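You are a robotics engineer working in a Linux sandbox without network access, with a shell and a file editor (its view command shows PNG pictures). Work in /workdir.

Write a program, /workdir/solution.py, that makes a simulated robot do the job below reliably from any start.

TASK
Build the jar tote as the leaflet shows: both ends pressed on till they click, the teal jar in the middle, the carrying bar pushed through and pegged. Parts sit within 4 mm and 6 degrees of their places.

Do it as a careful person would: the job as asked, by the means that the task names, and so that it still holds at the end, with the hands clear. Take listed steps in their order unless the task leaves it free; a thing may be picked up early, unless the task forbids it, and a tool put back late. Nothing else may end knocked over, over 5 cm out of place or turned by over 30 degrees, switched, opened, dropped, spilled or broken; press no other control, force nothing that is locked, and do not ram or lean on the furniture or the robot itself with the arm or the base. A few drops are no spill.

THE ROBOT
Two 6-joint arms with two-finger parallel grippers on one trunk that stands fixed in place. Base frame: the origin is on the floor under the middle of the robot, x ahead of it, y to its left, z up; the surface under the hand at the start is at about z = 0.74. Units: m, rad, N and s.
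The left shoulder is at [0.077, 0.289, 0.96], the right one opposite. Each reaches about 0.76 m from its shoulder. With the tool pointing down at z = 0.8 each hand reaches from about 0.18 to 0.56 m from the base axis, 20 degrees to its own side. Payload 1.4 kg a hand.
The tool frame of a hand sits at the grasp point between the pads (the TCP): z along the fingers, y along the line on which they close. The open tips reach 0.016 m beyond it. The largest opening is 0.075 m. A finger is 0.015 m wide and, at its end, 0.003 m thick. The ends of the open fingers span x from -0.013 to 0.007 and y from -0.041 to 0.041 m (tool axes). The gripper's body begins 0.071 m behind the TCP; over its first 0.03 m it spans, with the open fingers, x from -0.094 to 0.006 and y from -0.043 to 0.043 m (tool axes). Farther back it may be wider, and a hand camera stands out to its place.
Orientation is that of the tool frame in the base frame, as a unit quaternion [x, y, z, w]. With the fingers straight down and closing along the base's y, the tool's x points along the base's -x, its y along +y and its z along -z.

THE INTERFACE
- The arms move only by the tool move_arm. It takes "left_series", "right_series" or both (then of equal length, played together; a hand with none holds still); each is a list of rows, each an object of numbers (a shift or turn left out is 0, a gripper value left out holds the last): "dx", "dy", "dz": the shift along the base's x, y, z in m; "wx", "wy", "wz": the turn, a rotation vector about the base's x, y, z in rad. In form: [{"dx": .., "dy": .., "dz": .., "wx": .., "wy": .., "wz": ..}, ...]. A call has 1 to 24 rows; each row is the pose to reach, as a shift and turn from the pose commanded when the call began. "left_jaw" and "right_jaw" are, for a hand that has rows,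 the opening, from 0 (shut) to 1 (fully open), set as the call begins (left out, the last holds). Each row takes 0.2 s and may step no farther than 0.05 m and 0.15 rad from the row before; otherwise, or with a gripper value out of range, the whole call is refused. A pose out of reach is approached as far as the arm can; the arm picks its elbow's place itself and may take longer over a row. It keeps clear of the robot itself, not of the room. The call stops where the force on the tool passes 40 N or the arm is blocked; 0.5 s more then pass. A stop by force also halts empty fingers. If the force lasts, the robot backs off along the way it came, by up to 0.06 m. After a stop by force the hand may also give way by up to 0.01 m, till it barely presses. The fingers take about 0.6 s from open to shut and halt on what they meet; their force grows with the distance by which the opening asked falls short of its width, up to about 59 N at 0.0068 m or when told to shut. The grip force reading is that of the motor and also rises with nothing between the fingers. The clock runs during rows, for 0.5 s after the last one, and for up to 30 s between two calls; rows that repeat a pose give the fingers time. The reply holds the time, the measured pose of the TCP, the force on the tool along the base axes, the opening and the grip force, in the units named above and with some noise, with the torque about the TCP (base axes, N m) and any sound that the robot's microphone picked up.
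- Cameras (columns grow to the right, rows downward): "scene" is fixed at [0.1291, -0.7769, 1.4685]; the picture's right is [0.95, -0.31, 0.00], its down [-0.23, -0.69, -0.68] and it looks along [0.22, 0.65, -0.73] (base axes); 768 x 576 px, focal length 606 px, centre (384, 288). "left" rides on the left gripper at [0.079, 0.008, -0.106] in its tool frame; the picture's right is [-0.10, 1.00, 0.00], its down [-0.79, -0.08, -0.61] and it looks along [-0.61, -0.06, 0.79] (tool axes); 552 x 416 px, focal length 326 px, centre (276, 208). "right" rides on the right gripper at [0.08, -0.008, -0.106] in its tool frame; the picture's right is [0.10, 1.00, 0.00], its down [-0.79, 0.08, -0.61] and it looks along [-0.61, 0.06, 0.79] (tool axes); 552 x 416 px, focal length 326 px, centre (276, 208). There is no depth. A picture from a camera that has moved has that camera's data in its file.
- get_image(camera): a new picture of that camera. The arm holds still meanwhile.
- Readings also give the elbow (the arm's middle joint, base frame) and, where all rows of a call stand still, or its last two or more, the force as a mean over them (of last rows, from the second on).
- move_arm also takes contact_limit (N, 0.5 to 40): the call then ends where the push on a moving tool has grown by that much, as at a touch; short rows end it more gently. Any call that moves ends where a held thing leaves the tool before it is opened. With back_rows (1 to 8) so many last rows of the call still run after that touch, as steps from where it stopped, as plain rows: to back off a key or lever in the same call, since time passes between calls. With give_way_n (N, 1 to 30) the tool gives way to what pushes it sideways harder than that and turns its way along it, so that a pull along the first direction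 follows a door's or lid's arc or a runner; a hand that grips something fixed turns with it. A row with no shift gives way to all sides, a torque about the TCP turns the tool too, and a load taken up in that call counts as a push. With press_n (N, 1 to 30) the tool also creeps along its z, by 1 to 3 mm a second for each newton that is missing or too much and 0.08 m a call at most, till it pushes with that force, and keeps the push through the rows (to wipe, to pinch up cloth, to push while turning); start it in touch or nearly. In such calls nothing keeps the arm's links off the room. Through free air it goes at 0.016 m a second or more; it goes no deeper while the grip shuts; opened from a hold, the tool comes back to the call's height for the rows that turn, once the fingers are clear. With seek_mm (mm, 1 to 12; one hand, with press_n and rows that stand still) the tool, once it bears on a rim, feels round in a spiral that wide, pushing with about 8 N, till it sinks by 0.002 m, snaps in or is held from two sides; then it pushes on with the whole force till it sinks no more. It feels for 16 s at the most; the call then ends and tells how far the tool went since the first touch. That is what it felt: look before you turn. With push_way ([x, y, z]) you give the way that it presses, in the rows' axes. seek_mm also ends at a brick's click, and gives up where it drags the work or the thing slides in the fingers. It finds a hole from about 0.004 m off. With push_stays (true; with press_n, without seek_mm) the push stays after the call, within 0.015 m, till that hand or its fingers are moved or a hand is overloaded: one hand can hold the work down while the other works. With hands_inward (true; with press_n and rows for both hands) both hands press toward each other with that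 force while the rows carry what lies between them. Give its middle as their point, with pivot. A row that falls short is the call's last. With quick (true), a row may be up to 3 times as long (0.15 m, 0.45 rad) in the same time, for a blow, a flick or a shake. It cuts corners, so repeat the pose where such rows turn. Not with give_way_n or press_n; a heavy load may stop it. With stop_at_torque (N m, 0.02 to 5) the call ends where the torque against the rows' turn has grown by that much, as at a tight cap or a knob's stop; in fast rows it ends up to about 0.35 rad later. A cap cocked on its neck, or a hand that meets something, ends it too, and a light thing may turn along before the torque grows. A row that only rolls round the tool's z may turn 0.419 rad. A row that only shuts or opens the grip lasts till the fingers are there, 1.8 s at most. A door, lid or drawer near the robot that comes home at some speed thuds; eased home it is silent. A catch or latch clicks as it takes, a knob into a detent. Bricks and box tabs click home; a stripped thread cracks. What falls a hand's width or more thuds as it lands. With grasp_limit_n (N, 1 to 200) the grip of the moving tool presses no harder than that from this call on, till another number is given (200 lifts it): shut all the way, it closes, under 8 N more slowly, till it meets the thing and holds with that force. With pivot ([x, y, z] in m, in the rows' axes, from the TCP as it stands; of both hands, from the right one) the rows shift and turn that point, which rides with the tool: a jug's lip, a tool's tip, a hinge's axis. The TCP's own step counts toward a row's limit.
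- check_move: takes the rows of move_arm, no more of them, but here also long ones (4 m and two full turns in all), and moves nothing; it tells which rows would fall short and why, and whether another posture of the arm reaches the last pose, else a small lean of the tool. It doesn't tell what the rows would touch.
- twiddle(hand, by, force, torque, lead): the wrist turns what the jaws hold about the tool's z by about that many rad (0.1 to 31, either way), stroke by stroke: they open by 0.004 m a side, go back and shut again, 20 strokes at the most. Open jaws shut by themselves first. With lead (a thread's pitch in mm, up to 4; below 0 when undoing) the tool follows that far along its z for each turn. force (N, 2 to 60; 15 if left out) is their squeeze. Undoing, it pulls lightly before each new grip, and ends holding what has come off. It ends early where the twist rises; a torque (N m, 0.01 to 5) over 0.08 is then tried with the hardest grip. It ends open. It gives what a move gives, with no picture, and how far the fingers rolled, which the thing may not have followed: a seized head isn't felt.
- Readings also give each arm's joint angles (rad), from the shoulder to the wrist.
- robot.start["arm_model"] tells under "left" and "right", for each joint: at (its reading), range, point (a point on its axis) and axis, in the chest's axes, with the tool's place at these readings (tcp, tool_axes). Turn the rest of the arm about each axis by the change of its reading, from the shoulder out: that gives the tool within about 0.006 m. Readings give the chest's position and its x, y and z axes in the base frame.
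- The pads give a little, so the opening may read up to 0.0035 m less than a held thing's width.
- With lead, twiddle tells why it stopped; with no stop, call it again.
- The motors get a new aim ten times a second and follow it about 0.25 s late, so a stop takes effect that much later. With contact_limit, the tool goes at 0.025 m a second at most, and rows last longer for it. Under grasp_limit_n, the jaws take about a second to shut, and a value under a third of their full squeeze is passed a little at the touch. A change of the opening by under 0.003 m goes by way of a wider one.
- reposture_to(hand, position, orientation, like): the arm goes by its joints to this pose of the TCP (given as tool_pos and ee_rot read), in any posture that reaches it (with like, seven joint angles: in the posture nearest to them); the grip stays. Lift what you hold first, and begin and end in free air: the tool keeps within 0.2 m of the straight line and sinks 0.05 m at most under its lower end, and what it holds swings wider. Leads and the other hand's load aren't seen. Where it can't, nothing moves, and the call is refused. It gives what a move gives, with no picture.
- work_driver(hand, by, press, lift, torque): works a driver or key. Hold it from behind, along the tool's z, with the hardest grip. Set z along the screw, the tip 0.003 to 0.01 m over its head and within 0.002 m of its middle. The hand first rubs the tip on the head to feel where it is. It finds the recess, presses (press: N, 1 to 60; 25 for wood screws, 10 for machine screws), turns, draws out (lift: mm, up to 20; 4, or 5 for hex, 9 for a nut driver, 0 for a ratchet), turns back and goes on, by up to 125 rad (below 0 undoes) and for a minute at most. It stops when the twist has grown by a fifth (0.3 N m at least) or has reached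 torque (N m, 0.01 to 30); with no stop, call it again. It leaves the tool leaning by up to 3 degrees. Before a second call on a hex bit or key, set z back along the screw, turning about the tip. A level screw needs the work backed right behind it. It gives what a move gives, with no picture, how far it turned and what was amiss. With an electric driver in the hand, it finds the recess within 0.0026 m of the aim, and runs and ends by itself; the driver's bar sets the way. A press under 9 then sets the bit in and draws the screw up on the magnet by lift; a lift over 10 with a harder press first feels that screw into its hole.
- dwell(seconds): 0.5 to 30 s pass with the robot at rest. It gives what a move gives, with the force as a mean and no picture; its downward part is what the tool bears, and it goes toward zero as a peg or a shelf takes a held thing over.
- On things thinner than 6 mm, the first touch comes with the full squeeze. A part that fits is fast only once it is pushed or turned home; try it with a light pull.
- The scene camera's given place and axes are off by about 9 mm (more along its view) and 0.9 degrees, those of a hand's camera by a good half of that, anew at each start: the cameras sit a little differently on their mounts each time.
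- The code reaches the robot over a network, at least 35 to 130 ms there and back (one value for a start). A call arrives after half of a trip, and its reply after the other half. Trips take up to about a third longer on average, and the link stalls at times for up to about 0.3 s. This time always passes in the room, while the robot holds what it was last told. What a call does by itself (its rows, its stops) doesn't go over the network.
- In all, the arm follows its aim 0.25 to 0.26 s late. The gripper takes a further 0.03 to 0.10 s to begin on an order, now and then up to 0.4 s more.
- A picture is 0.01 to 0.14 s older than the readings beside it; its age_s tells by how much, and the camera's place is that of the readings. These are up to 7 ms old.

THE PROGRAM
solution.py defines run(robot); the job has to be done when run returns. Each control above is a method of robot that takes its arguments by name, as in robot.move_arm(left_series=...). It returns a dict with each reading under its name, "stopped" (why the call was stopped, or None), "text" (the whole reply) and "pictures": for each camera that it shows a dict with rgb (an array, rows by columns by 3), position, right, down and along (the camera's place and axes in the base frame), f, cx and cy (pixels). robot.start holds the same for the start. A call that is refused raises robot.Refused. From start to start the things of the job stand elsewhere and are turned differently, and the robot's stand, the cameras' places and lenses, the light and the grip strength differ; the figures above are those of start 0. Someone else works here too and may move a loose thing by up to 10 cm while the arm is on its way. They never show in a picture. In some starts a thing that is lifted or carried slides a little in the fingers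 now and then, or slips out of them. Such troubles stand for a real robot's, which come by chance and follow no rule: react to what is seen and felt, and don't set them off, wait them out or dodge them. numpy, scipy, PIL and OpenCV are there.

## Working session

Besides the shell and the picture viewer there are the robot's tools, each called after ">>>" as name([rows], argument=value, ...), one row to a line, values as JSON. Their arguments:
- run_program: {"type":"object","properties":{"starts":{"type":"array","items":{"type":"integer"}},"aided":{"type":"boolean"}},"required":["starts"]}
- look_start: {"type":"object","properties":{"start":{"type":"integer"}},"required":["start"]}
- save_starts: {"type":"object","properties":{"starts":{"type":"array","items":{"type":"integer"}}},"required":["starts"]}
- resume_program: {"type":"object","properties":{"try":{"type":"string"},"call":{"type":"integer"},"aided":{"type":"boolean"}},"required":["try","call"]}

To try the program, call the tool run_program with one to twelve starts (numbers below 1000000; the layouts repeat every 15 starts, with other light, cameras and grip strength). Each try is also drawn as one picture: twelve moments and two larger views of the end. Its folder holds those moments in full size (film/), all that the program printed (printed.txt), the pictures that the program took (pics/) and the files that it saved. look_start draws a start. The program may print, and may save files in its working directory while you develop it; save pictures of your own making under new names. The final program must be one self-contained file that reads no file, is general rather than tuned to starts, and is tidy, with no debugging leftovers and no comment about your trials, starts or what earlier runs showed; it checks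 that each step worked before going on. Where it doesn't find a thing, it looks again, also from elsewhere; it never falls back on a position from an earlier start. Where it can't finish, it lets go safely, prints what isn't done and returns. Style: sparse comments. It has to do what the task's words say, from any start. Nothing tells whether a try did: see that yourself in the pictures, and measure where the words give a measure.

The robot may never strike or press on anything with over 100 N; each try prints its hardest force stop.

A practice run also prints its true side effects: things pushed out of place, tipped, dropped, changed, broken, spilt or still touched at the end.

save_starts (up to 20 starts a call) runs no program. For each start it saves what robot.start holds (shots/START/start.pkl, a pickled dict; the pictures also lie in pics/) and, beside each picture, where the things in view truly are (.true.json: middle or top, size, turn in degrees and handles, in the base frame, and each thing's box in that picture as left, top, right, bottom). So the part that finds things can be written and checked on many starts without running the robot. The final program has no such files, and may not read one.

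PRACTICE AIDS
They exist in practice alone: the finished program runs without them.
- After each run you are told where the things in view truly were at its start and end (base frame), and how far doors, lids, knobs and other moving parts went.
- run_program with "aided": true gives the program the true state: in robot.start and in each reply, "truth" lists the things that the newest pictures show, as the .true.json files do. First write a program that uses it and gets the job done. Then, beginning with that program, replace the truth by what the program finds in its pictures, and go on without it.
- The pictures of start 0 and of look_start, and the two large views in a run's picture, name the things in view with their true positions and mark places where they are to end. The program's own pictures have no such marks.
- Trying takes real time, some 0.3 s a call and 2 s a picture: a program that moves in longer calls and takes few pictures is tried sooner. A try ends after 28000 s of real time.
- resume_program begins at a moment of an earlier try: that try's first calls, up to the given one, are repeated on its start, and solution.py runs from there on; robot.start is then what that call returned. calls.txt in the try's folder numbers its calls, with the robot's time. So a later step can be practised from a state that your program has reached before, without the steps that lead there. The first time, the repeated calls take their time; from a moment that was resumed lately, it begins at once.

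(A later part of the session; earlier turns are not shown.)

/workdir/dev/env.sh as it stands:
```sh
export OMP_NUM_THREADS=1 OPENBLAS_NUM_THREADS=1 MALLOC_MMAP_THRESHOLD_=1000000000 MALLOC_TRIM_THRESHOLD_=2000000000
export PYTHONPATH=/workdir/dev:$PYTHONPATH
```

```bash
cd /workdir/src; cat j_job.py; cat ../dev/footer.py
```

```text
# ---------------------------------------------------------------- the job

class Job:
    def __init__(self, robot):
        self.world = World(robot)
        self.scout, self.fitter = Scout(self.world), Fitter(self.world)
        self.setbacks = self.tries_held = self.known = 0
        self.nearest, self.prepared = self.world.arms[1], False

    def steps(self):
        """The leaflet's steps from where the bar has got to; of the sites in one step any may come first."""
        world = self.world
        floor, = world.all("floor")
        left = np.sign(floor.place[1, 0])
        steps = [[end_site(floor, side)] for side in (-left, left)]
        steps += [[slat_site(floor, side, level) for side in (-1, 1)] for level in (0, 1)]
        steps += [[jar_site(floor, side)] for side in (left, 0, -left)]
        bar, = [bar for bar in world.all("bar") if bar.site] or [None]
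        pegs = [peg for peg in world.all("peg") if peg.site]
        if bar is None:
            return steps + [[bar_site(floor, turn, 0) for turn in (0, np.pi)]]
        if bar.site.name != "bar":
            return steps + [[bar_site(floor, yaw_of(bar.site.place[:3, 0]), 1)]]
        if bar.parent is not floor or not bar.site.holds(bar):
            return steps + [[bar_site(floor, np.pi * any(peg.place[0, 3] > 0 for peg in pegs), 2)]]
        return steps + [[peg_site(bar, side)] for side in (left, -left)]

    def open_steps(self):
        goals = np.array([part.site.goal[:3, 3] for part in self.world.things if part.site and part.kind != "bar"] + [EZ])
        steps = [[site for site in step if norm(goals - site.goal[:3, 3]).min() > MM] for step in self.steps()]
        return [step for step in steps if step]

    def ease(self):
        """After setbacks the fingers may come nearer to other things."""
        return np.clip(self.setbacks - 1, 0, 5) * MM

    def options(self, site, things):
        """The cheapest way for each hand to bring each of the things to a site; setbacks vary the choice."""
        world, grasps, found = self.world, GRASPS[site.kind], []
        own = np.array([grasp.cost for grasp in grasps]) + world.rng.uniform(0, self.setbacks, len(grasps))
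        for arm in world.arms:
            put = leaving(world, arm, site, np.array([grasp.hold for grasp in grasps]),
                          np.array([grasp.width for grasp in grasps]), [thing for thing in things if thing.parent])
            for thing in things:
                if thing.site:
                    thing.place = thing.place @ straightening(site.kind, inv(site.pose()) @ thing.pose())
                costs = own[:, None] + taking(world, arm, thing, thing.pose(), grasps, ease=self.ease())
                costs += put if thing.site else put.min(1, keepdims=True)
                best, turn = np.unravel_index(costs.argmin(), costs.shape)
                found.append((costs.min(), arm, thing, grasps[best], ALIKE[site.kind][turn]))
        return found

    def detours(self, sites, thing):
        """Ways to take a thing so that it can be laid down in a better place, or passed to the other hand."""
        world, grasps, found = self.world, GRASPS[thing.kind], []
        places, rests = stopovers(world, thing, sites)
        places, rests = places[np.argsort(rests)[:25]], np.sort(rests)[:25]
        for arm in world.arms:
            costs = taking(world, arm, thing, thing.pose(), grasps, ease=self.ease()) + [[grasp.cost / 2] for grasp in grasps]
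            costs += world.rng.uniform(0, 0.5 + self.setbacks, (len(grasps), 1))
            others, own = onward(world, world.other(arm), thing, sites)
            able = np.argsort(costs.min(1))[:min(np.isfinite(costs.min(1)).sum(), 40)]
            meetings = [costs[i].min() + (own[:, None] + crowding(thing, grasps[i].hold, grasps[i].width, others)).min() for i in able]
            for i, rank in zip(able, np.argsort(np.argsort(meetings))):
                hold, width = grasps[i].hold, grasps[i].width
                cost = (rests[:, None] + laying(world, arm, thing, hold, width, places)).min(initial=30)
                if rank < 4:
                    cost = min(cost, passing(world, arm, thing, hold, width, others, own)[0])
                found.append((costs[i].min() + cost + 3, arm, thing, grasps[i], ALIKE[thing.kind][costs[i].argmin()]))
        return found

    def astray(self, thing):
        """Whether a part lies askew, or in the tote."""
        level = abs(thing.pose()[2, :3]).max() > 0.998 and lowest(thing.shape, thing.pose()) < TABLE + 0.01
        return self.scout.in_tote(thing) or not level

    def fetch(self, sites):
        """Takes a part for one of the sites in hand, first of all one that is astray."""
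        kind = sites[0].kind
        things = [thing for thing in self.world.all(kind) if thing.site is None or kind == "bar"]
        if not things:
            self.scout.search(self.world.arms[1], 3)
            raise Trouble(f"no {kind} was in sight")
        things = list(filter(self.astray, things)) or things
        plans = [plan for site in sites for plan in self.options(site, things)]
        if min(plan[0] for plan in plans) > 9 and not things[0].site:
            plans += [plan for thing in things for plan in self.detours(sites, thing)]
        cost, arm, thing, grasp, turn = min(plans, key=lambda plan: plan[0])
        trace('plan', sites[0].name, cost, arm.hand, carry(grasp.hold, PAD) / MM, grasp.hold[:3, 2], 'tip', grasp.tip)
        if np.isinf(cost):
            self.scout.verify(things[self.setbacks % len(things)])
            raise Trouble(f"no hand can take the {kind}")
        thing.place = thing.place @ turn
        self.tries_held = 0
        self.fitter.pick(arm, thing, grasp)
        trace('hold', gap(inv(grasp.hold), thing.place))

    def fill(self, sites):
        arm, = [arm for arm in self.world.arms if arm.held] or [None]
        if arm is None:
            return self.fetch(sites)
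        loose = arm.held.site is None
        self.tries_held += 1
        if loose and (self.tries_held > 4 or arm.held.kind != sites[0].kind):
            return self.fitter.regrasp(arm, [])
        costs = [placing(self.world, arm, site).min() for site in sites]
        if loose and (self.tries_held > 3 or np.isinf(min(costs))):
            return self.fitter.regrasp(arm, sites)
        Insertion(self.fitter, arm, sites[np.argmin(costs)]).run()
        self.setbacks = 0

    def take_stock(self):
        """Looks for what has left a hand or its place."""
        world = self.world
        lost = [thing for thing in world.things if thing.parent is None and thing.misses > 1]
        lost = lost or [thing for thing in world.things if thing.parent in world.things and thing.misses > 3]
        for arm in world.arms:
            if arm.held and arm.opening < 0.004:
                thing, arm.held = arm.held, None
                world.belief.attach(thing, thing.site and thing.site.base)
                world.belief.loosen(thing.slot, world.slack(thing))
                lost += [] if thing.site else [thing]
        for thing in lost:
            trace('lost', thing.kind, thing.middle())
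            self.nearest = world.arms[int(thing.middle()[1] < 0)]
            world.lose(thing)
        if lost or len(world.things) < self.known or not world.all("floor"):
            self.known = len(world.things) + len(lost)
            self.scout.search(self.nearest, 3)
        self.known = len(world.things)
        for bar in world.all("bar"):
            trace('holes', bar.holes, bar.pose()[2, :3])
            if bar.holes < 0 and bar.site is None:
                bar.place, bar.holes = bar.place @ pose(R=rot(EX * np.pi / 2)), -bar.holes
        if not world.all("floor"):
            raise Trouble("the floor is not in sight")

    def inspect(self):
        """Looks the finished tote over from both sides."""
        world = self.world
        for arm in world.arms:
            world.park(world.other(arm))
            world.examine(arm, *world.all("bar"), *world.all("end"), *world.all("peg"))
        trace('final', *[part.site.offset(part) for part in world.things if part.site])

    def advance(self):
        """Does the next thing that is to be done; True once nothing is left."""
        if not self.prepared:
            self.prepare()
        self.take_stock()
        steps = self.open_steps()
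        if steps:
            self.fill(steps[0])
            return False
        self.inspect()
        return not self.open_steps()

    def prepare(self):
        for arm in self.world.arms:
            self.world.see_fingers(arm, View(self.world.robot.start["pictures"][arm.hand], arm.camera.table))
        self.scout.survey()
        self.scout.verify_new()
        if self.scout.lacking():
            self.scout.search(self.world.arms[1], 2)
        self.prepared = True

    def work(self):
        """Goes on till the tote is built or setbacks pile up, and then takes both hands clear."""
        for _ in range(90):
            try:
                if self.advance():
                    break
            except Exception as trouble:
                print(f"Setback: {trouble}.")
                self.setbacks += 1
                if self.setbacks > 8:
                    break
        for arm in 2 * self.world.arms:
            try:
                self.withdraw(arm)
            except Exception as trouble:
                print(f"Setback: {trouble}.")

    def withdraw(self, arm):
        if arm.held and arm.held.site:
            insertion = Insertion(self.fitter, arm, arm.held.site)
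            self.fitter.glide(arm, insertion.tool(np.eye(4)), 0.005, free=False)
            insertion.let_go()
        elif arm.held:
            self.fitter.regrasp(arm, [])
        self.world.park(arm)

    def undone(self):
        if not self.world.all("floor"):
            return ["floor"]
        names = [site.name for step in self.open_steps() for site in step[:2 if step[0].kind == "slat" else 1]]
        names += ["peg"] * 2 * any("bar" in name for name in names)
        return names + [part.site.name for part in self.world.things
                        if part.site and part.kind != "bar" and not part.site.holds(part, 4 * MM)]
def run(robot):
    job = Job(robot)
    job.work()
    undone = job.undone()
    print("Not done: " + ", ".join(undone) if undone else "The tote is built.")
```

```bash
cd /workdir/src; cat h_grasp.py
```

```text
# ---------------------------------------------------------------- grasps, and the places where parts go

# The tool's pose in the thing's frame once it is held and as the fingers close, which may tip it.
Grasp = namedtuple("Grasp", "hold take width opening tip cost")
PAD = np.array([-1, 0, 8]) * MM
BACK, ABOVE = 0.025, 0.035


def pinch(point, across, along, lean, width, cost=0.0, tip=0, short=0):
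    along = rot(across * lean * DEG) @ along
    hold = pose(np.multiply(point, MM), np.c_[np.cross(across, along), across, along]) @ pose(-PAD - short * MM * EZ)
    take = turned(hold, EX * tip * DEG, np.array([0, 0, 0.018]))
    take = take @ pose(-0.013 * abs(np.sin(tip * DEG)) * EZ)
    opening = min(width + 16 + 14 * abs(np.sin(tip * DEG)), 74)
    return Grasp(hold, take, width * MM, opening * MM, tip, cost + (lean / 60) ** 2 + abs(tip) / 15 + short / 8)


def blind(x, lean):
    """Whether the hand's camera sees neither shoulder of a slat held like this."""
    return x > np.interp(lean, (-40, -10, 10, 30), (-10, -45, -45, -90))


def make_grasps():
    leans = range(-130, 131, 10)
    sideways = [lean for lean in leans if abs(lean) > 40]
    grasps = {"end": [pinch((0, 0, 163), EX, -EZ, lean, 16, cost=0.3) for lean in leans]
              + [pinch((0, 0, 146), EY, -EZ, lean, 44) for lean in leans]
              + [pinch((0, 0, z), EY, -EZ, lean, 44, short=4) for z in (133, 146, 157) for lean in sideways[::2]]
              + [pinch((0, y, z), EX, -EY, lean, 16, cost=1.5) for y, z in ((48, 8), (25, 90), (14, 130))
                 for lean in (-40, -20, 0, 20, 40)],
              "slat": [pinch((x, 0, 14), EY, -EZ, lean, 12, cost=(x / 80) ** 2 + blind(x, lean), tip=tip)
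                       for x in range(-90, 91, 15) for lean in range(-40, 41, 10) for tip in (0, -15, 15, -25, 25, -35, 35)]
              + [pinch((x, -4, 14), EZ, EY, lean, 28, cost=1 + (x / 60) ** 2) for x in range(-90, 91, 30)
                 for lean in (-30, 0, 30)],
              "bar": [pinch((x, 0, 2), EY, -EZ, lean, 16) for x in range(-120, 121, 15) for lean in range(-45, 46, 15)]
              + [pinch((x, -3, 0), EZ, EY, lean, 16, cost=1) for x in range(-120, 121, 30) for lean in (-30, 0, 30)],
              "jar": [pinch((0, 0, 56), EY, -EZ, lean, 42.4) for lean in leans]
              + [pinch((0, 0, 30), EY, -EZ, lean, 50, cost=1) for lean in leans],
              "peg": [pinch((0, 0, 45), EY, -EZ, lean, 14) for lean in leans]
              + [pinch((0, 0, 45), EY, -EZ, lean, 14, short=4) for lean in sideways]}
    for kind, choice in grasps.items():
        bodies = [(grasp, hand_balls(round(grasp.width / MM))[:-FINGER_BALLS]) for grasp in choice]
        grasps[kind] = [grasp for grasp, balls in bodies
                        if (SHAPES[kind].distance(carry(grasp.hold, balls[:, :3])) > balls[:, 3] + 0.003).all()]
    grasps["teal jar"] = grasps["jar"]
    return grasps


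GRASPS = make_grasps()
# The turns that leave a thing as it was.
ALIKE = {kind: np.array([flat(0, 0, 0, yaw * DEG) for yaw in range(0, 360, 15)]) for kind in ROUND}
ALIKE["end"] = ALIKE["jar"][::12]
for name in ("slat", "bar"):
    ALIKE[name] = np.array([turned(np.eye(4), np.pi * axis, SHAPES[name].middle) for axis in (0 * EX, EX, EY, EZ)])


def straightening(kind, T):
    """Of the turns that leave a thing as it was, the one that best undoes the turn of the pose T."""
    return ALIKE[kind][np.einsum("ab,nba->n", T[:3, :3], ALIKE[kind][:, :3, :3]).argmax()]


# How far a part may stay behind after its stages. One that is well in drops home by itself; a pull might lift the tote.
LAGS = {"slat": (4.5, 7.5, np.inf), "peg": (3.4, 5, np.inf)}


class Site:
    """Where a part goes in its base, and how it gets there against the way.

    It arrives at hover, is lined up at ready till its key points are within play, and goes in by stages.
    It must be held within a span of its length. Snug tells how closely its seat, the goal in the floor, fixes it.
    """

    def __init__(self, name, kind, base, place, keys, play, hover, ready, stages, snug, way=EZ, span=(-150, 150)):
        self.name, self.kind, self.base, self.place, self.goal, self.way = name, kind, base, place, place, way
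        self.keys, self.play, self.span = np.array(keys) * MM, play * MM, np.array(span) * MM
        self.ready, self.stages, self.snug = ready, stages, snug
        self.hover, self.lags = self.backed(hover * MM), np.array(LAGS.get(kind, (4.2,) * 3)) * MM

    def pose(self):
        return self.base.pose() @ self.place

    def backed(self, by):
        return shifted(self.ready, by * self.way)

    def draw(self):
        """The shift that takes a peg, and the bar with it, to its goal."""
        return np.clip((inv(self.base.place @ self.place) @ self.goal)[0, 3], -0.006, 0.006) * EX * (self.kind == "peg")

    def miss(self, thing, step):
        """How far each key point of a thing is from where a step has it, along the site's axes."""
        return carry(inv(self.pose()) @ thing.pose(), self.keys) - carry(step, self.keys)

    def offset(self, thing):
        """The shift of a seated part's middle from its goal, and its turn."""
        middle = pose(thing.shape.middle)
        offset = gap(self.goal @ middle, thing.place @ straightening(self.kind, inv(self.goal) @ thing.place) @ middle)
        return offset * (1, 1, 1, 1, 1, self.kind not in ROUND)

    def holds(self, thing, within=3.5 * MM):
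        offset = self.offset(thing)
        return norm(offset[:3]) < within and norm(offset[3:]) < 5 * DEG


def at(x=0.0, y=0.0, z=0.0):
    return pose(np.array([x, y, z]) * MM)


def end_site(floor, side):
    return Site("end", "end", floor, at(115 * side, 0, 12), [(0, -20, 0), (0, 20, 0)], 1, 23, at(z=15), [[at(z=6)]],
                doubt(0.1, 0.05), span=(125, 171))


def slat_site(floor, side, level):
    """One tenon dips in, the shoulder is drawn against that end, and then the other tenon follows.

    Both come in over the ends' sloping flanks, which lead them into the slots.
    """
    mouth = 58 - 28 * level

    def slant(shift, low, high):
        first, second = (np.array([x, -side * np.interp(z, (-7, -2), (0, 2)), mouth + z]) for x, z in ((107, low), (-107, high)))
        along = unit(first - second)
        across = unit(np.cross(EZ, along))
        return pose(((first + second) / 2 + shift * EX) * MM, np.c_[along, across, np.cross(along, across)])

    stages = [[slant(-3, -2, 14), slant(-3, -9, 9)],
              [slant(3.5, -9, 9), slant(3.5, -9, 2), slant(3, -9, -2), slant(1.5, -13, -13)],
              [at(z=mouth - 18), at(z=-1)]]
    return Site(("lower slat", "upper slat")[level], "slat", floor, at(0, 43.1 * side, 26 + 28 * level),
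                [(107, 0, 0), (-107, 0, 0)], 1.6, 15, slant(-3, 5, 20), stages, doubt((0.8, 0.4, 0.15), (1, 0.05, 0.15)))


def jar_site(floor, side):
    kind = "jar" if side else "teal jar"
    return Site(kind, kind, floor, at(68 * side, 0, 12), [(0, 0, 0)], 2, 68, at(z=11), [[at(z=-1)]],
                doubt((1, 1, 0.15), (0.2, 0.2, 90)))


def circling(first, last, radii, count):
    """Steps from one point to another that wind round the way between them, and end on it."""
    across = np.linalg.svd(np.subtract([last], first))[2][1:]
    turns = 1.1 * np.arange(count)
    rings = np.linspace(*radii, count)[:, None] * np.c_[np.cos(turns), np.sin(turns)] @ across
    return [at(*point) for point in np.linspace(first, last, count) + rings] + [at(*last)]


def bar_site(floor, turn, leg):
    """Through the first end till the bar balances in it, on through the second end, and to the middle if need be.

    The second end rocks back at a touch, and drops over the tip when the circling bar finds its hole.
    """
    place, tip, snug = flat(0, 0, 0.1581, turn), [(147, 0, 0)], doubt((30, 0.6, 0.7), (0.7, 0.15, 0.25))
    if leg == 0:
        return Site("bar's first end", "bar", floor, place @ at(-115), tip, 0.6, 22, at(-159),
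                    [[at(-148)], [at(-85)], [at()]], doubt((30, 0.6, 0.7), (0.7, 9, 9)), -EX, (-80, -20))
    if leg == 1:
        stages = [circling((-34, 0, 0), (-33, 0, 0), (0.5, 2.2), 14), circling((-12, 0, 0), (0, 0, 0), (1.2, 1), 14)]
        return Site("bar", "bar", floor, place, tip, 1, 71, at(-44), stages, snug, -EX, (50, 95))
    return Site("bar", "bar", floor, place, tip, 2, 9, at(-2), [[at()]], snug, -EX, (-70, 70))


def peg_site(bar, side):
    """The peg finds its hole, and draws the bar out a little so that its head passes the end."""
    out = side * np.sign(bar.place[0, 0])
    stages = [circling((0, 0, 20), (0, 0, 16.5), (1, 1), 12), [at(1.5 * out, 0, 18), at(1.5 * out, 0, 10)], [at(z=0.5)]]
    site = Site("peg", "peg", bar, at(132 * out, 0, -14), [(0, 0, 0)], 0.8, 19, at(z=25), stages,
                doubt((30, 0.8, 0.5), (2, 2, 90)))
    site.goal = at(132 * side, 0, 143.5)
    return site


def way_out(tools):
    """The way by which open fingers leave a thing: up, unless one of them lies under it."""
    y, z = tools[..., :3, 1], tools[..., :3, 2]
    return unit(EZ - y * y[..., 2:] - z * abs(y[..., 2:]))


def cramped(spare, room, ease=0.0):
    """The cost of having only so much distance to spare, and only so much room in the joints."""
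    costs = 4 * (1 - np.minimum(spare / 0.01, 1)) ** 2 + 2 * (1 - np.minimum(room / 0.25, 1)) ** 2
    return np.where((spare > 0.0015 - ease) & (room > 0.03 - 10 * ease), costs, np.inf)


def strain(world, arm, poses, opening, skip, load=None, beside=None, ease=0.0):
    """The cost of each row of tool poses: small with room to spare, else infinite.

    The other arm is at rest or at the joint angles beside. The load holds points of the part at a row's last pose.
    """
    q = arm.solve(poses)
    room = arm.room(q).min(1)
    able = np.nonzero(room > 0)[0]
    costs, other = np.full(len(poses), np.inf), world.other(arm)
    for some in np.array_split(able, len(able) // 200 + 1):
        if len(some):
            spare = world.clearance(arm, q[some].reshape(-1, 6), opening, skip,
                                    moved={other: other.rest if beside is None else beside})
            spare = spare.reshape(len(some), -1).min(1)
            balls = arm.balls(q[some, -1], opening)
            if load is not None:
                links = balls[:, :ARM_BALLS]
                spare = np.minimum(spare, (norm(links[:, :, None, :3] - load) - links[..., 3:]).min((1, 2)) - 0.008)
            costs[some] = cramped(spare, room[some], ease) + world.intruding(balls[:, :-FINGER_BALLS]) / 0.012
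    return costs


def moving(tools, *shifts):
    """Rows of poses: each tool pose under each of the shifts."""
    poses = np.repeat(tools[:, None], len(shifts), 1)
    for column, shift in enumerate(shifts):
        poses[:, column, :3, 3] += shift
    return poses


def strains(world, arm, frames, tools, openings, moves, skip, **options):
    """Costs by tool pose, given in a thing's frame, and by frame; moves gives the shifts for tool poses."""
    costs = np.zeros((len(tools), len(frames)))
    for opening in np.unique(openings):
        some, back = np.unique(tools[openings == opening], axis=0, return_inverse=True)
        poses = (frames @ some[:, None]).reshape(-1, 4, 4)
        found = strain(world, arm, moving(poses, *moves(poses)), opening, skip, **options)
        costs[openings == opening] = found.reshape(len(some), -1)[back.ravel()]
    return costs


def taking(world, arm, thing, T, grasps, **options):
    """The costs of taking a thing from the pose T, or from several, by grasp and by turn that leaves it as it was."""
    def moves(tools):
        return -BACK * tools[:, :3, 2], ABOVE * EZ - BACK * tools[:, :3, 2], 0.045 * EZ, 0

    frames = (T[..., None, :, :] @ ALIKE[thing.kind]).reshape(-1, 4, 4)
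    costs = strains(world, arm, frames, np.array([grasp.take for grasp in grasps]),
                    np.array([grasp.opening for grasp in grasps]), moves, [thing], **options)
    stands = (frames[:, 2, 2] > 0.99) & (thing.parent is None)
    return np.where(np.outer([grasp.tip != 0 for grasp in grasps], ~stands), np.inf, costs)


def leaving(world, arm, site, holds, widths, skip=(), ease=0.0):
    T, last = site.pose(), site.stages[-1][-1]
    third = T[:3, :3] @ gap(last, site.hover)[:3] / 3
    costs = np.maximum(
        strains(world, arm, T @ last @ ALIKE[site.kind], holds, widths + 0.006,
                lambda tools: (ABOVE * way_out(tools), third, 0), skip, ease=ease),
        strains(world, arm, T @ site.hover @ ALIKE[site.kind], holds, widths + 0.006, lambda tools: (-third, 0), skip,
                load=carry(T @ site.hover, SHAPES[site.kind].probes), ease=ease))
    tools = ALIKE[site.kind] @ holds[:, None]
    spots = (tools[..., :3, :3] @ PAD + tools[..., :3, 3])[..., SHAPES[site.kind].high.argmax()]
    if site.kind == "bar":
        costs += 1.5 * (tools[..., 0, 0] < 0.5) + (site.span[1] - spots) / 0.05
    return np.where((spots > site.span[0] - 5 * ease) & (spots < site.span[1] + 5 * ease), costs, np.inf)


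def placing(world, arm, site):
    """The costs of taking the thing in a hand to a site, for each turn that leaves it as it was."""
    return leaving(world, arm, site, inv(arm.held.place)[None], np.array([arm.opening]), [arm.held], 0.002)[0]


def onward(world, arm, thing, sites):
    """The best grasps for a hand that is to bring a thing to one of the sites, and their costs."""
    grasps = [grasp for grasp in GRASPS[thing.kind] if not grasp.tip]
    holds, widths = np.array([grasp.hold for grasp in grasps]), np.array([grasp.width for grasp in grasps])
    puts = np.min([np.full(len(grasps), 12.0)] + [leaving(world, arm, site, holds, widths, [thing]).min(1) for site in sites], 0)
    costs = puts + [grasp.cost * (1 + (put == 12)) for grasp, put in zip(grasps, puts)]
    best = np.argsort(costs)[:12]
    return [grasps[i] for i in best], costs[best]


def stopovers(world, thing, sites):
    """Free places where a thing can rest on the table, and the cost of taking it on from each to one of the sites."""
    rests, rng, count = RESTS[thing.kind][:2][::-1 if thing.kind in HOLDERS else 1], world.rng, 3000
    ways = rng.integers(len(rests), size=count)
    spots = rng.uniform((0.25, -0.35, TABLE + 0.003, -np.pi), (0.58, 0.35, TABLE + 0.003, np.pi), (count, 4))
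    places = np.array([flat(*spot) @ rests[way] for spot, way in zip(spots, ways)])
    points = thing.shape.probes @ places[:, :3, :3].transpose(0, 2, 1) + places[:, None, :3, 3]
    spare = world.spare(points.reshape(-1, 3), np.zeros(points[..., 0].size), [thing]).reshape(count, -1).min(1)
    free = np.nonzero((spare > 0.018) & world.bare(points).all(1))[0][:600 // (3 + len(ALIKE[thing.kind]) // 4)]
    costs = np.full(len(free), 20.0)
    for arm in world.arms if len(free) else ():
        grasps, own = onward(world, arm, thing, sites)
        takes = taking(world, arm, thing, places[free], grasps).reshape(len(grasps), len(free), -1)
        costs = np.minimum(costs, (own[:, None] + takes.min(2)).min(0))
    return places[free], costs + 6 * ways[free] * (thing.kind != "bar") + 3 * abs(spots[free, 1])


def laying(world, arm, thing, hold, width, places):
    """The costs of laying a thing down, by place and by turn that leaves it as it was."""
    frames = (places[:, None] @ ALIKE[thing.kind]).reshape(-1, 4, 4)
    return strains(world, arm, frames, hold[None], np.array([width + 0.016]),
                   lambda tools: (0, ABOVE * EZ, ABOVE * way_out(tools)), [thing]).reshape(len(places), len(ALIKE[thing.kind]))


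def crowding(thing, hold, width, grasps):
    """The costs of a second hand on a held thing, by grasp and turn, as far as the hands themselves are in the way."""
    mine, theirs = hand_balls(round(width / MM) + 16), hand_balls(round(max(grasp.opening for grasp in grasps) / MM))
    tools = inv(hold) @ ALIKE[thing.kind] @ np.array([grasp.hold for grasp in grasps])[:, None]
    centres = theirs[:, :3] @ tools[..., :3, :3].swapaxes(-1, -2) + tools[..., None, :3, 3]
    apart = (cdist(centres.reshape(-1, 3), mine[:, :3]) - mine[:, 3]).min(1).reshape(centres.shape[:3])
    return cramped((apart - theirs[:, 3]).min(2) - 0.012, 1)


def passing(world, giver, thing, hold, width, grasps, own):
    """How best to pass a thing to the other hand: the cost, the giver's joint angles, the grasp and its turn."""
    taker, rng, count = world.other(giver), world.rng, 1200
    pairs = (own[:, None] + crowding(thing, hold, width, grasps)).ravel()
    takes = (ALIKE[thing.kind] @ np.array([grasp.hold for grasp in grasps])[:, None]).reshape(-1, 4, 4)
    some = np.argsort(pairs)[:24]
    frames = np.array([pose(middle, rot(rng.normal(size=3) * 0.6) @ rot(EZ * rng.uniform(-np.pi, np.pi))
                            @ giver.chain.home[:3, :3] @ hold[:3, :3].T) @ pose(-thing.shape.middle)
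                       for middle in rng.uniform((0.3, -0.15, 0.98), (0.47, 0.15, 1.1), (count, 3))])
    tools = frames @ hold
    costs = strain(world, giver, moving(tools, 0, -(BACK + ABOVE) * tools[:, :3, 2]), width + 0.016, [thing])
    promise = costs + (pairs[some] + cramped(1, taker.room(taker.solve(frames[:, None] @ takes[some])))).min(1)
    found = [(np.inf, None, None, None)]
    for i in np.argsort(promise)[:min(np.isfinite(promise).sum(), 30)]:
        q = giver.solve(tools[i])
        if world.clearance(giver, q[None], width, load=Thing(thing.kind, thing.shape, inv(hold)), skip=[thing],
                           moved={taker: taker.rest}, lofty=True) > 0.02:
            total = costs[i] + own[:, None] + taking(world, taker, thing, frames[i], grasps, beside=q,
                                                     load=carry(frames[i], thing.shape.probes))
            best, turn = np.unravel_index(total.argmin(), total.shape)
            found.append((total.min() + 3, q, grasps[best], ALIKE[thing.kind][turn]))
    return min(found, key=lambda each: each[0])
```

```bash
cd /workdir/src; cat i_skill.py
```

```text
# ---------------------------------------------------------------- taking and fitting

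class Fitter:
    def __init__(self, world):
        self.world = world

    def glide(self, arm, goal, pace=0.012, **options):
        arm.drive(arm.straight(arm.pose(), goal, pace), **options)

    def settle(self, arm, goal, within=0.001):
        for _ in range(3):
            if norm(gap(arm.pose(), goal)[:3]) > within:
                self.glide(arm, goal)

    def confirm(self, arm, thing):
        """Whether a hand's camera shows a thing where it is believed to be; None if it is hidden."""
        before, misses = carry(inv(arm.pose()), thing.middle()), thing.misses
        seen = thing in self.world.look(arm.camera, thing)
        trace('confirm', (carry(inv(arm.pose()), thing.middle()) - before) / MM)
        if thing.misses > misses:
            thing.misses += 2
            return False
        return norm(carry(inv(arm.pose()), thing.middle()) - before) < 0.01 if seen else None

    def clasp(self, arm, thing, grasp):
        world = self.world

        def tool(back=0.0, above=0.0):
            return shifted(thing.pose() @ grasp.take @ pose(-back * EZ), above * EZ)

        if world.other(arm).held is not thing:
            world.park(world.other(arm))
        world.go(arm, arm.solve(tool(BACK, ABOVE)), jaw=grasp.opening)
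        hover, looks = arm.pose(), [self.confirm(arm, thing)]
        if False not in looks:
            self.glide(arm, tool(BACK))
            looks.append(self.confirm(arm, thing))
        if False in looks or not any(looks):
            self.glide(arm, hover)
            thing.misses += 2 * (looks == [None, None])
            raise Trouble(f"the {thing.kind} is not where it was")
        self.glide(arm, tool(), 0.006)
        self.settle(arm, tool(), 0.0015)
        trace('at grasp', gap(tool(), arm.pose()))
        arm.grip(0)
        trace('width', arm.opening)
        if abs(arm.opening + 0.001 - grasp.width) > 0.004:
            arm.grip(grasp.opening)
            self.glide(arm, tool(BACK))
            self.glide(arm, hover)
            raise Trouble(f"the fingers missed the {thing.kind}")

    def pick(self, arm, thing, grasp):
        lift = 0.045 if thing.parent is None else 0.07
        self.clasp(arm, thing, grasp)
        self.seize(arm, thing, grasp)
        if thing.site is None:
            self.glide(arm, shifted(arm.pose(), lift * EZ), 0.008, free=False)
        self.world.look(arm.camera, thing)

    def seize(self, arm, thing, grasp):
        """The fingers have shut on a thing, which centres and squares it between them."""
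        belief = self.world.belief
        belief.attach(thing, arm)
        arm.held = thing
        expected = inv(grasp.hold)
        if grasp.tip:
            thing.place = expected
        frame = np.linalg.solve(thing.sway(), adjoint(arm.pose() @ pose(PAD)))
        belief.loosen(thing.slot, frame * doubt((0.5, 3, 4 if grasp.tip else 0.5), (4, 0.7, 4)))
        there = adjoint(pose(-PAD))
        information = there.T @ np.diag(np.array([0, 1, 0, 1, 0, 1]) / doubt(0.25, 0.5) ** 2) @ there
        belief.learn(thing, arm, expected, information)

    def release(self, arm, base):
        """Lets go, opening as wide as there is room for, and takes the hand clear."""
        world, thing = self.world, arm.held
        path = arm.straight(arm.pose(), shifted(arm.pose(), ABOVE * way_out(arm.pose())), 0.006)
        room = world.clearance(arm, path, arm.opening + 0.016, [thing]).min()
        arm.grip(arm.opening + np.clip(2 * room + 0.012, 0.007, 0.016))
        arm.held = None
        world.belief.attach(thing, base)
        world.belief.loosen(thing.slot, doubt(1, 1))
        self.glide(arm, shifted(arm.pose(), ABOVE * way_out(arm.pose())), 0.006)

    def regrasp(self, arm, sites):
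        """Lays the thing in a hand down, or passes it to the other, so that it can then go to one of the sites."""
        world, thing, hold = self.world, arm.held, inv(arm.held.place)
        places, costs = stopovers(world, thing, sites)
        costs = costs[:, None] + laying(world, arm, thing, hold, arm.opening, places)
        cost, *meeting = passing(world, arm, thing, hold, arm.opening, *onward(world, world.other(arm), thing, sites))
        trace('regrasp', cost, costs.min(initial=np.inf), len(places))
        if sites and cost < costs.min(initial=np.inf):
            return self.hand_over(arm, *meeting)
        if np.isinf(costs).all():
            raise Trouble(f"no free spot for the {thing.kind}")
        best, turn = np.unravel_index(costs.argmin(), costs.shape)
        self.set_down(arm, places[best] @ ALIKE[thing.kind][turn])

    def hand_over(self, giver, q, grasp, turn):
        world, thing, taker = self.world, giver.held, self.world.other(giver)
        world.park(taker)
        world.go(giver, q)
        world.look(giver.camera, thing)
        thing.place = thing.place @ turn
        self.clasp(taker, thing, grasp)
        giver.grip(giver.opening + 0.016)
        giver.held = None
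        self.seize(taker, thing, grasp)
        self.glide(giver, giver.pose() @ pose(-(BACK + ABOVE) * EZ), 0.008)
        world.park(giver)
        world.look(taker.camera, thing)

    def set_down(self, arm, place):
        world, thing = self.world, arm.held
        world.park(world.other(arm))
        world.go(arm, arm.solve(shifted(place, ABOVE * EZ) @ inv(thing.place)))
        world.look(arm.camera, thing)
        self.glide(arm, place @ inv(thing.place), 0.006, free=False)
        self.release(arm, None)
        world.belief.loosen(thing.slot, world.slack(thing) / 3)
        world.look(arm.camera, thing)


class Insertion:
    """Takes the thing in a hand to its site and into it."""

    def __init__(self, fitter, arm, site):
        self.fitter, self.world, self.arm, self.site, self.thing = fitter, fitter.world, arm, site, arm.held
        if self.thing.site is None:
            turn = inv(ALIKE[site.kind][placing(self.world, arm, site).argmin()])
        else:
            turn = straightening(site.kind, inv(site.pose()) @ self.thing.pose())
        self.thing.place = self.thing.place @ turn
        self.planned, self.watcher, self.seen = inv(self.thing.place), None, set()
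        self.floor, = self.world.all("floor")
        self.gates = self.world.all("end") if site.kind == "bar" else []

    def tool(self, step):
        """Where the tool must be for the thing to be at a step of its way in."""
        spin = yaw_of((self.planned @ self.thing.place)[:3, 0]) if self.thing.kind in ROUND else 0
        return self.site.pose() @ step @ flat(0, 0, 0, spin) @ inv(self.thing.place)

    def aside(self):
        return norm(np.cross(self.site.miss(self.thing, self.site.ready), self.site.way)).max()

    def lag(self, step):
        return (self.site.miss(self.thing, step) @ self.site.way).max()

    def doubt(self):
        base = self.site.base
        keys = carry(inv(base.pose()) @ self.thing.pose(), self.site.keys)
        return unsure(self.world.belief.spread(self.thing, base), keys, self.site.place[:3, :3] @ self.site.way)

    def rocked(self):
        """How far, at its hole, an end leans at the most."""
        return max((0.146 * abs(end.place[0, 2]) for end in self.gates), default=0)

    def tell(self, word, step):
        trace('  ', word, (self.site.miss(self.thing, step) / MM).round(1).tolist(), 'tilt', (rotvec((inv(self.site.pose() @ step) @ self.thing.pose())[:3, :3]) / DEG).round(1),
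              'sd %.2f' % (self.doubt() / MM), [round(e.place[0, 2] * 146, 1) for e in self.gates] or '', 'F', np.round(self.arm.reply[self.arm.hand + '_force'], 1))

    def look(self, camera=None):
        camera = camera or self.watcher or self.arm.camera
        self.world.tow_pegs()
        self.seen.update(self.world.look(camera, self.thing, self.site.base, *self.gates))
        if self.thing.misses and self.arm.held and camera is self.watcher:
            self.watcher = None
            self.look()

    def run(self):
        arm, site, glide = self.arm, self.site, self.fitter.glide
        if self.thing.site is None:
            self.world.go(arm, arm.solve(self.tool(site.hover)))
        self.look(arm.camera)
        self.tell('hover', site.hover)
        if self.thing.misses or site.base.misses:
            self.post_watcher(0)
        self.check()
        glide(arm, self.tool(site.backed(0.009)))
        for attempt in range(6):
            self.look()
            self.post_watcher(attempt)
            self.tell('high', site.backed(0.009))
            self.line_up()
            if self.goes_in():
                return self.let_go()
            glide(arm, self.tool(site.backed(0.009)), 0.004, free=False)
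            self.unsettle()
            self.look(arm.camera)
        raise Trouble(f"the {site.name} does not go in")

    def check(self):
        for thing in (self.thing, self.site.base, self.floor):
            if thing.misses > 1:
                raise Trouble(f"the {thing.kind} is not where it was")

    def sighted(self):
        return self.thing in self.seen and not self.seen.isdisjoint([self.site.base, *self.gates])

    def post_watcher(self, failures):
        """While it is unsure how the thing lies to its site, the other hand looks from new sides."""
        world, site = self.world, self.site
        for views in range(3):
            unseen = self.thing.misses or site.base.misses or not self.sighted()
            if unseen or self.doubt() > 0.85 * site.play * (1 + views / 5) or (failures % 2 and not views):
                home = self.tool(site.stages[-1][-1])
                sweep = self.arm.solve(np.array([self.tool(site.hover), home, shifted(home, ABOVE * way_out(home))]))
                keys, way = carry(site.pose() @ site.ready, site.keys), site.pose()[:3, :3] @ site.way
                self.watcher = world.watch(world.other(self.arm), self.thing, site.base, keys, way, sweep) or self.watcher
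                self.look()
                self.tell('view', site.backed(0.009))
        self.check()
        if not self.sighted():
            raise Trouble(f"the {site.name} cannot be seen going in")

    def line_up(self):
        arm, site = self.arm, self.site
        for stroke in range(6):
            if stroke:
                self.fitter.glide(arm, self.tool(site.backed(0.005)), 0.004)
            self.fitter.glide(arm, self.tool(site.ready), 0.003)
            self.tell('near', site.ready)
            if self.aside() < site.play * (1 + stroke / 4):
                self.look()
                self.tell('seen', site.ready)
                if self.aside() < site.play * (1 + stroke / 4):
                    return

    def enter(self):
        """Feeds the thing in, stage by stage; False if it is held up on the way."""
        arm, site, last = self.arm, self.site, self.site.ready
        arm.heard = ""
        for number, stage in enumerate(site.stages):
            steps = [last] + [shifted(step, site.draw() * (number > 0)) for step in stage]
            path = [arm.straight(self.tool(a), self.tool(b), max(0.002, norm(gap(a, b)[:3]) / 10)) for a, b in zip(steps, steps[1:])]
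            arm.drive(np.concatenate(path), free=False)
            last = steps[-1]
            self.tell('in', last)
            if site.kind == "end":
                return self.press()
            self.unsettle(gap(steps[0], last)[:3])
            if site.kind == "peg":
                site.base.place, last = site.base.place @ pose(last[0, 3] * EX), shifted(last, -last[0, 3] * EX)
            self.look()
            self.tell('seen', last)
            lost = site.base.misses or self.thing.misses
            if (np.inf if lost else self.lag(last)) > site.lags[number] or self.rocked() > 0.0045:
                return False
        return True

    def goes_in(self):
        try:
            return self.enter()
        except Trouble:
            if self.arm.opening < 0.004:
                raise
            return False

    def press(self):
        goal = self.tool(np.eye(4))
        point, last = carry(goal, PAD), 0
        for force in (4, 8, 12, 16):
            pushes = np.outer(np.linspace(last, force, 4)[1:], np.r_[-EZ, np.cross(point, -EZ)])
            self.arm.drive(np.repeat(self.arm.solve(goal)[None], 3, 0), pushes, free=False)
            self.tell('press %d' % force, np.eye(4))
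            last = force
            if "snap" in self.arm.heard:
                return True
        return False

    def unsettle(self, stroke=np.zeros(3)):
        """A touch may have shifted the floor, mostly along the stroke, and the bar that lies loose in it."""
        along = self.site.pose()[:3, :3] @ stroke * (1, 1, 0)
        along = np.r_[unit(along) * min(0.4 * norm(along), 0.004), 0, 0, 0]
        self.world.belief.loosen(self.floor.slot, np.c_[np.diag(doubt((1, 1, 0), (0, 0, 0.4))), along])
        for end in self.gates:
            self.world.belief.loosen(end.slot, self.world.slack(end) / 4)
        if self.site.base is not self.floor:
            self.world.belief.loosen(self.site.base.slot, doubt((1.5, 0.4, 0.2), (0.5, 0.05, 0.1)))

    def let_go(self):
        """Leaves the part in its seat, and sees that it stays there."""
        world, arm, thing = self.world, self.arm, self.thing
        self.fitter.glide(arm, arm.pose(), free=False)
        self.fitter.release(arm, self.floor)
        world.seat(thing, self.site)
        self.unsettle()
        self.seen.clear()
        for camera in filter(None, (arm.camera, self.watcher)):
            self.look(camera)
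        for watcher in (arm, world.other(arm)):
            if thing.misses:
                world.seat(thing, self.site)
            if thing.misses or thing not in self.seen or not (thing.kind == "bar" or self.site.holds(thing, 2.5 * MM)):
                self.seen.add(world.examine(watcher, thing, *self.gates) and thing)
        trace('left', self.site.offset(thing), thing.misses, thing in self.seen)
        if thing.misses > 1:
            world.forget(thing)
            raise Trouble(f"the {thing.kind} did not stay in its place")
        if thing.kind != "bar" and not self.site.holds(thing):
            thing.site = None
            raise Trouble(f"the {thing.kind} does not sit well")
```

```bash
cd /workdir/dev; . ./env.sh; ls ../runs | tail -12; cat looks.py; sed -n 1,60p ../runs/034_start211/printed.txt | cut -c1-220
```

```text
033_start213
033_start214
034_start211
034_start214
034_start215
034_start216
034_start217
034_start218
034_start219
034_start220
034_start221
034_start222
"looks.py run size n1 n2 ... : overlays of logged looks; n:x,y,half crops"
from dv import *
import sys,glob
def load_looks(run):
    f=open(f'/workdir/runs/{run}/looks.pkl','rb'); L={}
    while True:
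        try: r=pickle.load(f); L[r['n']]=r
        except Exception: return L
def pic(r): return dict(rgb=cv2.imdecode(r['jpg'],1),f=r['f'],cx=r['cx'],cy=r['cy'])
def blockers(r,i): return ([(SHAPES[t[0]],t[2],.0007) for j,t in enumerate(r['things']) if j!=i]+[(s,T,.001) for o,T in r['arms'] for s in (fingers(round(o/MM)),PALM)],r['balls'])
def render(r,s=2,plain=False,before=False):
    p=pic(r); v=Lens(p); col={'+':(0,255,255),'-':(0,0,255),'?':(255,0,255),' ':(255,255,0)}
    items=[] if plain else [(SHAPES[t[0]],t[1] if before else t[2],blockers(r,i),col[t[3]]) for i,t in enumerate(r['things'])]
    return draw(p['rgb'],v,items,s,r['cam']!='scene')
if __name__=='__main__':
    L=load_looks(sys.argv[1]); size=int(sys.argv[2]); ims=[]
    for a in sys.argv[3:] or [str(n) for n in L]:
        plain='p' in a; before='b' in a; a=a.replace('p','').replace('b',''); n=int(a.split(':')[0]); r=L[n]
        if ':' in a:
            x,y,h=map(float,a.split(':')[1].split(',')); s=max(2,int(size/(2*h*552))); im=render(r,s,plain,before); H,W=im.shape[:2]
            im=cv2.getRectSubPix(im,(int(2*h*W),int(1.5*h*W)),(x*W,y*H))
        else: im=render(r,1 if size<500 else 2,plain,before)
        im=cv2.resize(im,(size,size*3//4),interpolation=cv2.INTER_AREA).copy(); cv2.putText(im,f"{n} {r['cam']}",(4,14),0,.45,(0,255,255),1); ims.append(im)
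    k=max(1,min(len(ims),1700//size))
    while len(ims)%k: ims.append(ims[0]*0)
    cv2.imwrite('/workdir/dev/m1.png',np.vstack([np.hstack(ims[i:i+k]) for i in range(0,len(ims),k)]))
240 TROUBLE no hand can take the slat
243 TROUBLE no hand can take the slat
246 TROUBLE no hand can take the slat
249 TROUBLE no hand can take the slat
253 TROUBLE no hand can take the slat
529 UNDONE [] troubles 5 MB 226
```

```bash
cd /workdir/dev; cat harness.py; cat x_main.py
```

```text
"development wrapper: counts calls, logs looks, writes checkpoints"
import core,pickle,time,os,numpy as np
from core import *
np.set_printoptions(precision=2,suppress=True,linewidth=200)
U6=np.repeat([MM,DEG],3)
class Bot:
    def __init__(s,r): s.r=r; s.start=r.start; s.Refused=r.Refused; s.n=0; s.last=r.start; s.t=r.start.get('time',0)
    def __getstate__(s): return dict(n=s.n)
    def __setstate__(s,d): s.__dict__.update(d)
    def __getattr__(s,name):
        if name.startswith('_'): raise AttributeError(name)
        def call(**a):
            r=getattr(s.r,name)(**a); s.n+=1; s.last=r; s.t=r.get('time',s.t)
            if name!='get_image':
                extra=[l for l in r.get('text','').split('\n') if l.split(':')[0] not in r and l.strip() and 'joints allow' not in l]
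                new={k:r[k] for k in r if not k.startswith(('left','right','chest')) and k not in ('time','stopped','text','truth','pictures')}
                if r.get('stopped') or extra or new: say('   >>',r.get('stopped') or '',r.get('heard') or new,extra or '')
            return r
        return call
B=None; LOG=None
def say(*a):
    out=[]
    for x in a:
        if isinstance(x,np.ndarray) and x.shape==(6,): x=np.round(x/U6,1)
        if isinstance(x,float): x='%.4g'%x
        out.append(str(x))
    if out[0] in ('TROUBLE','UNDONE','CRASH'): print(B.n,*[o[:90] if out[0]!='CRASH' else o for o in out],flush=True)
    with open('live.txt','a') as f: print('[%d t%.0f c%.0f]'%(B.n,B.t,time.process_time()),*out,file=f)
core.trace=say
_check=World.check
def check(w,view,camera,things,focus=()):
    e0=inv(camera.pose()); before={t:e0@t.pose() for t in w.things}; m={t:t.misses for t in w.things}
    seen=_check(w,view,camera,things,focus); e=camera.pose()
    p=B.last['pictures'][camera.name]
    pickle.dump(dict(n=B.n,cam=camera.name,jpg=cv2.imencode('.png',p['rgb'],[cv2.IMWRITE_PNG_COMPRESSION,1])[1],f=p['f'],cx=p['cx'],cy=p['cy'],eye=e,truth=B.last.get('truth'),
        things=[(t.kind,before.get(t),inv(e)@t.pose(),'+' if t in seen else '-' if t.misses>m[t] else '?' if t in things else ' ',t in focus) for t in w.things],
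        arms=[(a.opening,inv(e)@a.pose()) for a in w.arms],balls=w.robot_parts(camera,e)[1]),LOG); LOG.flush()
    if focus and len(focus)<5: say('look',camera.name,' '.join(t.kind[:3]+('+' if t in seen else '-' if t.misses>m[t] else '?')+'*'*(t in focus)+('%.2f/%.1f/%d'%t.score if getattr(t,'score',None) else '') for t in things if t in focus or getattr(t,'score',None)))
    for t in things: t.score=None
    return seen
World.check=check
_drive=Arm.drive
def drive(a,path,push=None,free=True,jaw=None):
    r0=a.read.copy(); aim0=a.aim.copy(); q0=a.joints().copy(); tr=a.trail.copy(); ok=_drive(a,path,push,free,jaw)
    with open('drives.pkl','ab') as f: pickle.dump(dict(n=B.n,h=a.hand,q0=q0,r0=r0,aim0=aim0,path=path,push=push,free=free,ok=ok,aim=a.aim,read=a.read,q=a.joints(),held=a.held and a.held.kind,trail=tr,F=a.reply[a.hand+'_force']),f)
    return ok
Arm.drive=drive
DROP=None
_go=World.go
def go(w,arm,goal,jaw=None):
    if arm.held and DROP and DROP(arm.held):
        way=w.route(arm,goal,arm.opening)
        if way is not None:
            path=np.concatenate([arm.line(a,b,last=0.008) for a,b in zip(way[:-1],way[1:])]); k=int(np.random.default_rng(B.n).integers(3,min(len(path),26)))
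            arm.drive(path[:k]); say('DROP',arm.held.kind,k,len(path),arm.held.middle()); arm.grip(arm.opening+.012); arm.grip(0); raise Trouble('dev drop')
    return _go(w,arm,goal,jaw)
World.go=go
def truth_of(kind):
    key={'slat':'slat','end':'tote end','bar':'bar','jar':'jar','teal jar':'jar','peg':'turned'}.get(kind,kind)
    return [t for t in B.last.get('truth') or [] if key in t['name']]
def begin(robot):
    "returns the saved state when resumed"
    global B,LOG
    LOG=open('looks.pkl','wb')
    if robot.start.get('time',1)>0:
        bot,state=pickle.load(open(open('/workdir/dev/resume.txt').read().strip(),'rb')); n=bot.n; bot.__init__(robot); bot.n=n; B=bot; mend(state)
        return B,state
    B=Bot(robot); return B,None
class P(pickle.Pickler):
    def reducer_override(s,o):
        if isinstance(o,Shape):
            for k,v in SHAPES.items():
                if v is o: return shape_of,(k,)
        return NotImplemented
def shape_of(k): return SHAPES[k]
def checkpoint(state,w,label=''):
    for a in w.arms: a.reply={k:v for k,v in a.reply.items() if k!='pictures'}
    with open('ck%d.pkl'%B.n,'wb') as f: P(f).dump((B,state))
    say('== checkpoint',label)
def mend(J):
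    w=J.world; J.prepared=True
    if not hasattr(w,'green'): w.green=J.scout.green
    if not hasattr(J.scout,'area'): J.scout.area=WORK_AREA.copy()
    if not hasattr(J.scout,'mirages'): J.scout.mirages=[]
    for t in w.things:
        if not hasattr(t,'askew'): t.askew=False
        if not hasattr(t,'holes'): t.holes=0
        if not hasattr(t,'clearest'): t.clearest=1
    for a in w.arms:
        if not hasattr(a,'shunned'): a.shunned=[]
def load(run,n):
    J=pickle.load(open('/workdir/runs/%s/ck%d.pkl'%(run,n),'rb'))[1]; mend(J); return J
import sys; sys.path.insert(0,'/workdir/dev')
import harness
from harness import *
import resource,traceback
PLAN={}
def run(robot):
    bot,J=begin(robot); st=int(os.getcwd().split('start')[-1])
    if J is None:
        J=Job(bot); J.drops=list(PLAN.get(st,())); J.prepare(); w=J.world; say('lacking',J.scout.lacking(),w.wall,w.leaflet); checkpoint(J,w)
    w=J.world; troubles=0
    def drop(t):
        if t.kind in getattr(J,'drops',()) and (t.kind not in ('slat','jar','end') or sum(x.site is not None for x in w.all(t.kind))>=st%2+(t.kind=='slat')): J.drops.remove(t.kind); return True
    harness.DROP=drop
    for n in range(STEPS):
        try:
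            if J.advance(): break
        except Trouble as e:
            say('TROUBLE',e); J.setbacks+=1; troubles+=1
            if troubles>=LIMIT: break
        except Exception: say('CRASH',traceback.format_exc()); break
        checkpoint(J,w,n)
    for arm in w.arms:
        try: J.withdraw(arm)
        except Trouble as e: say('TROUBLE',e)
    say('UNDONE',J.undone(),'troubles',troubles,'MB',resource.getrusage(0).ru_maxrss//1000)
LIMIT=8; STEPS=70
```

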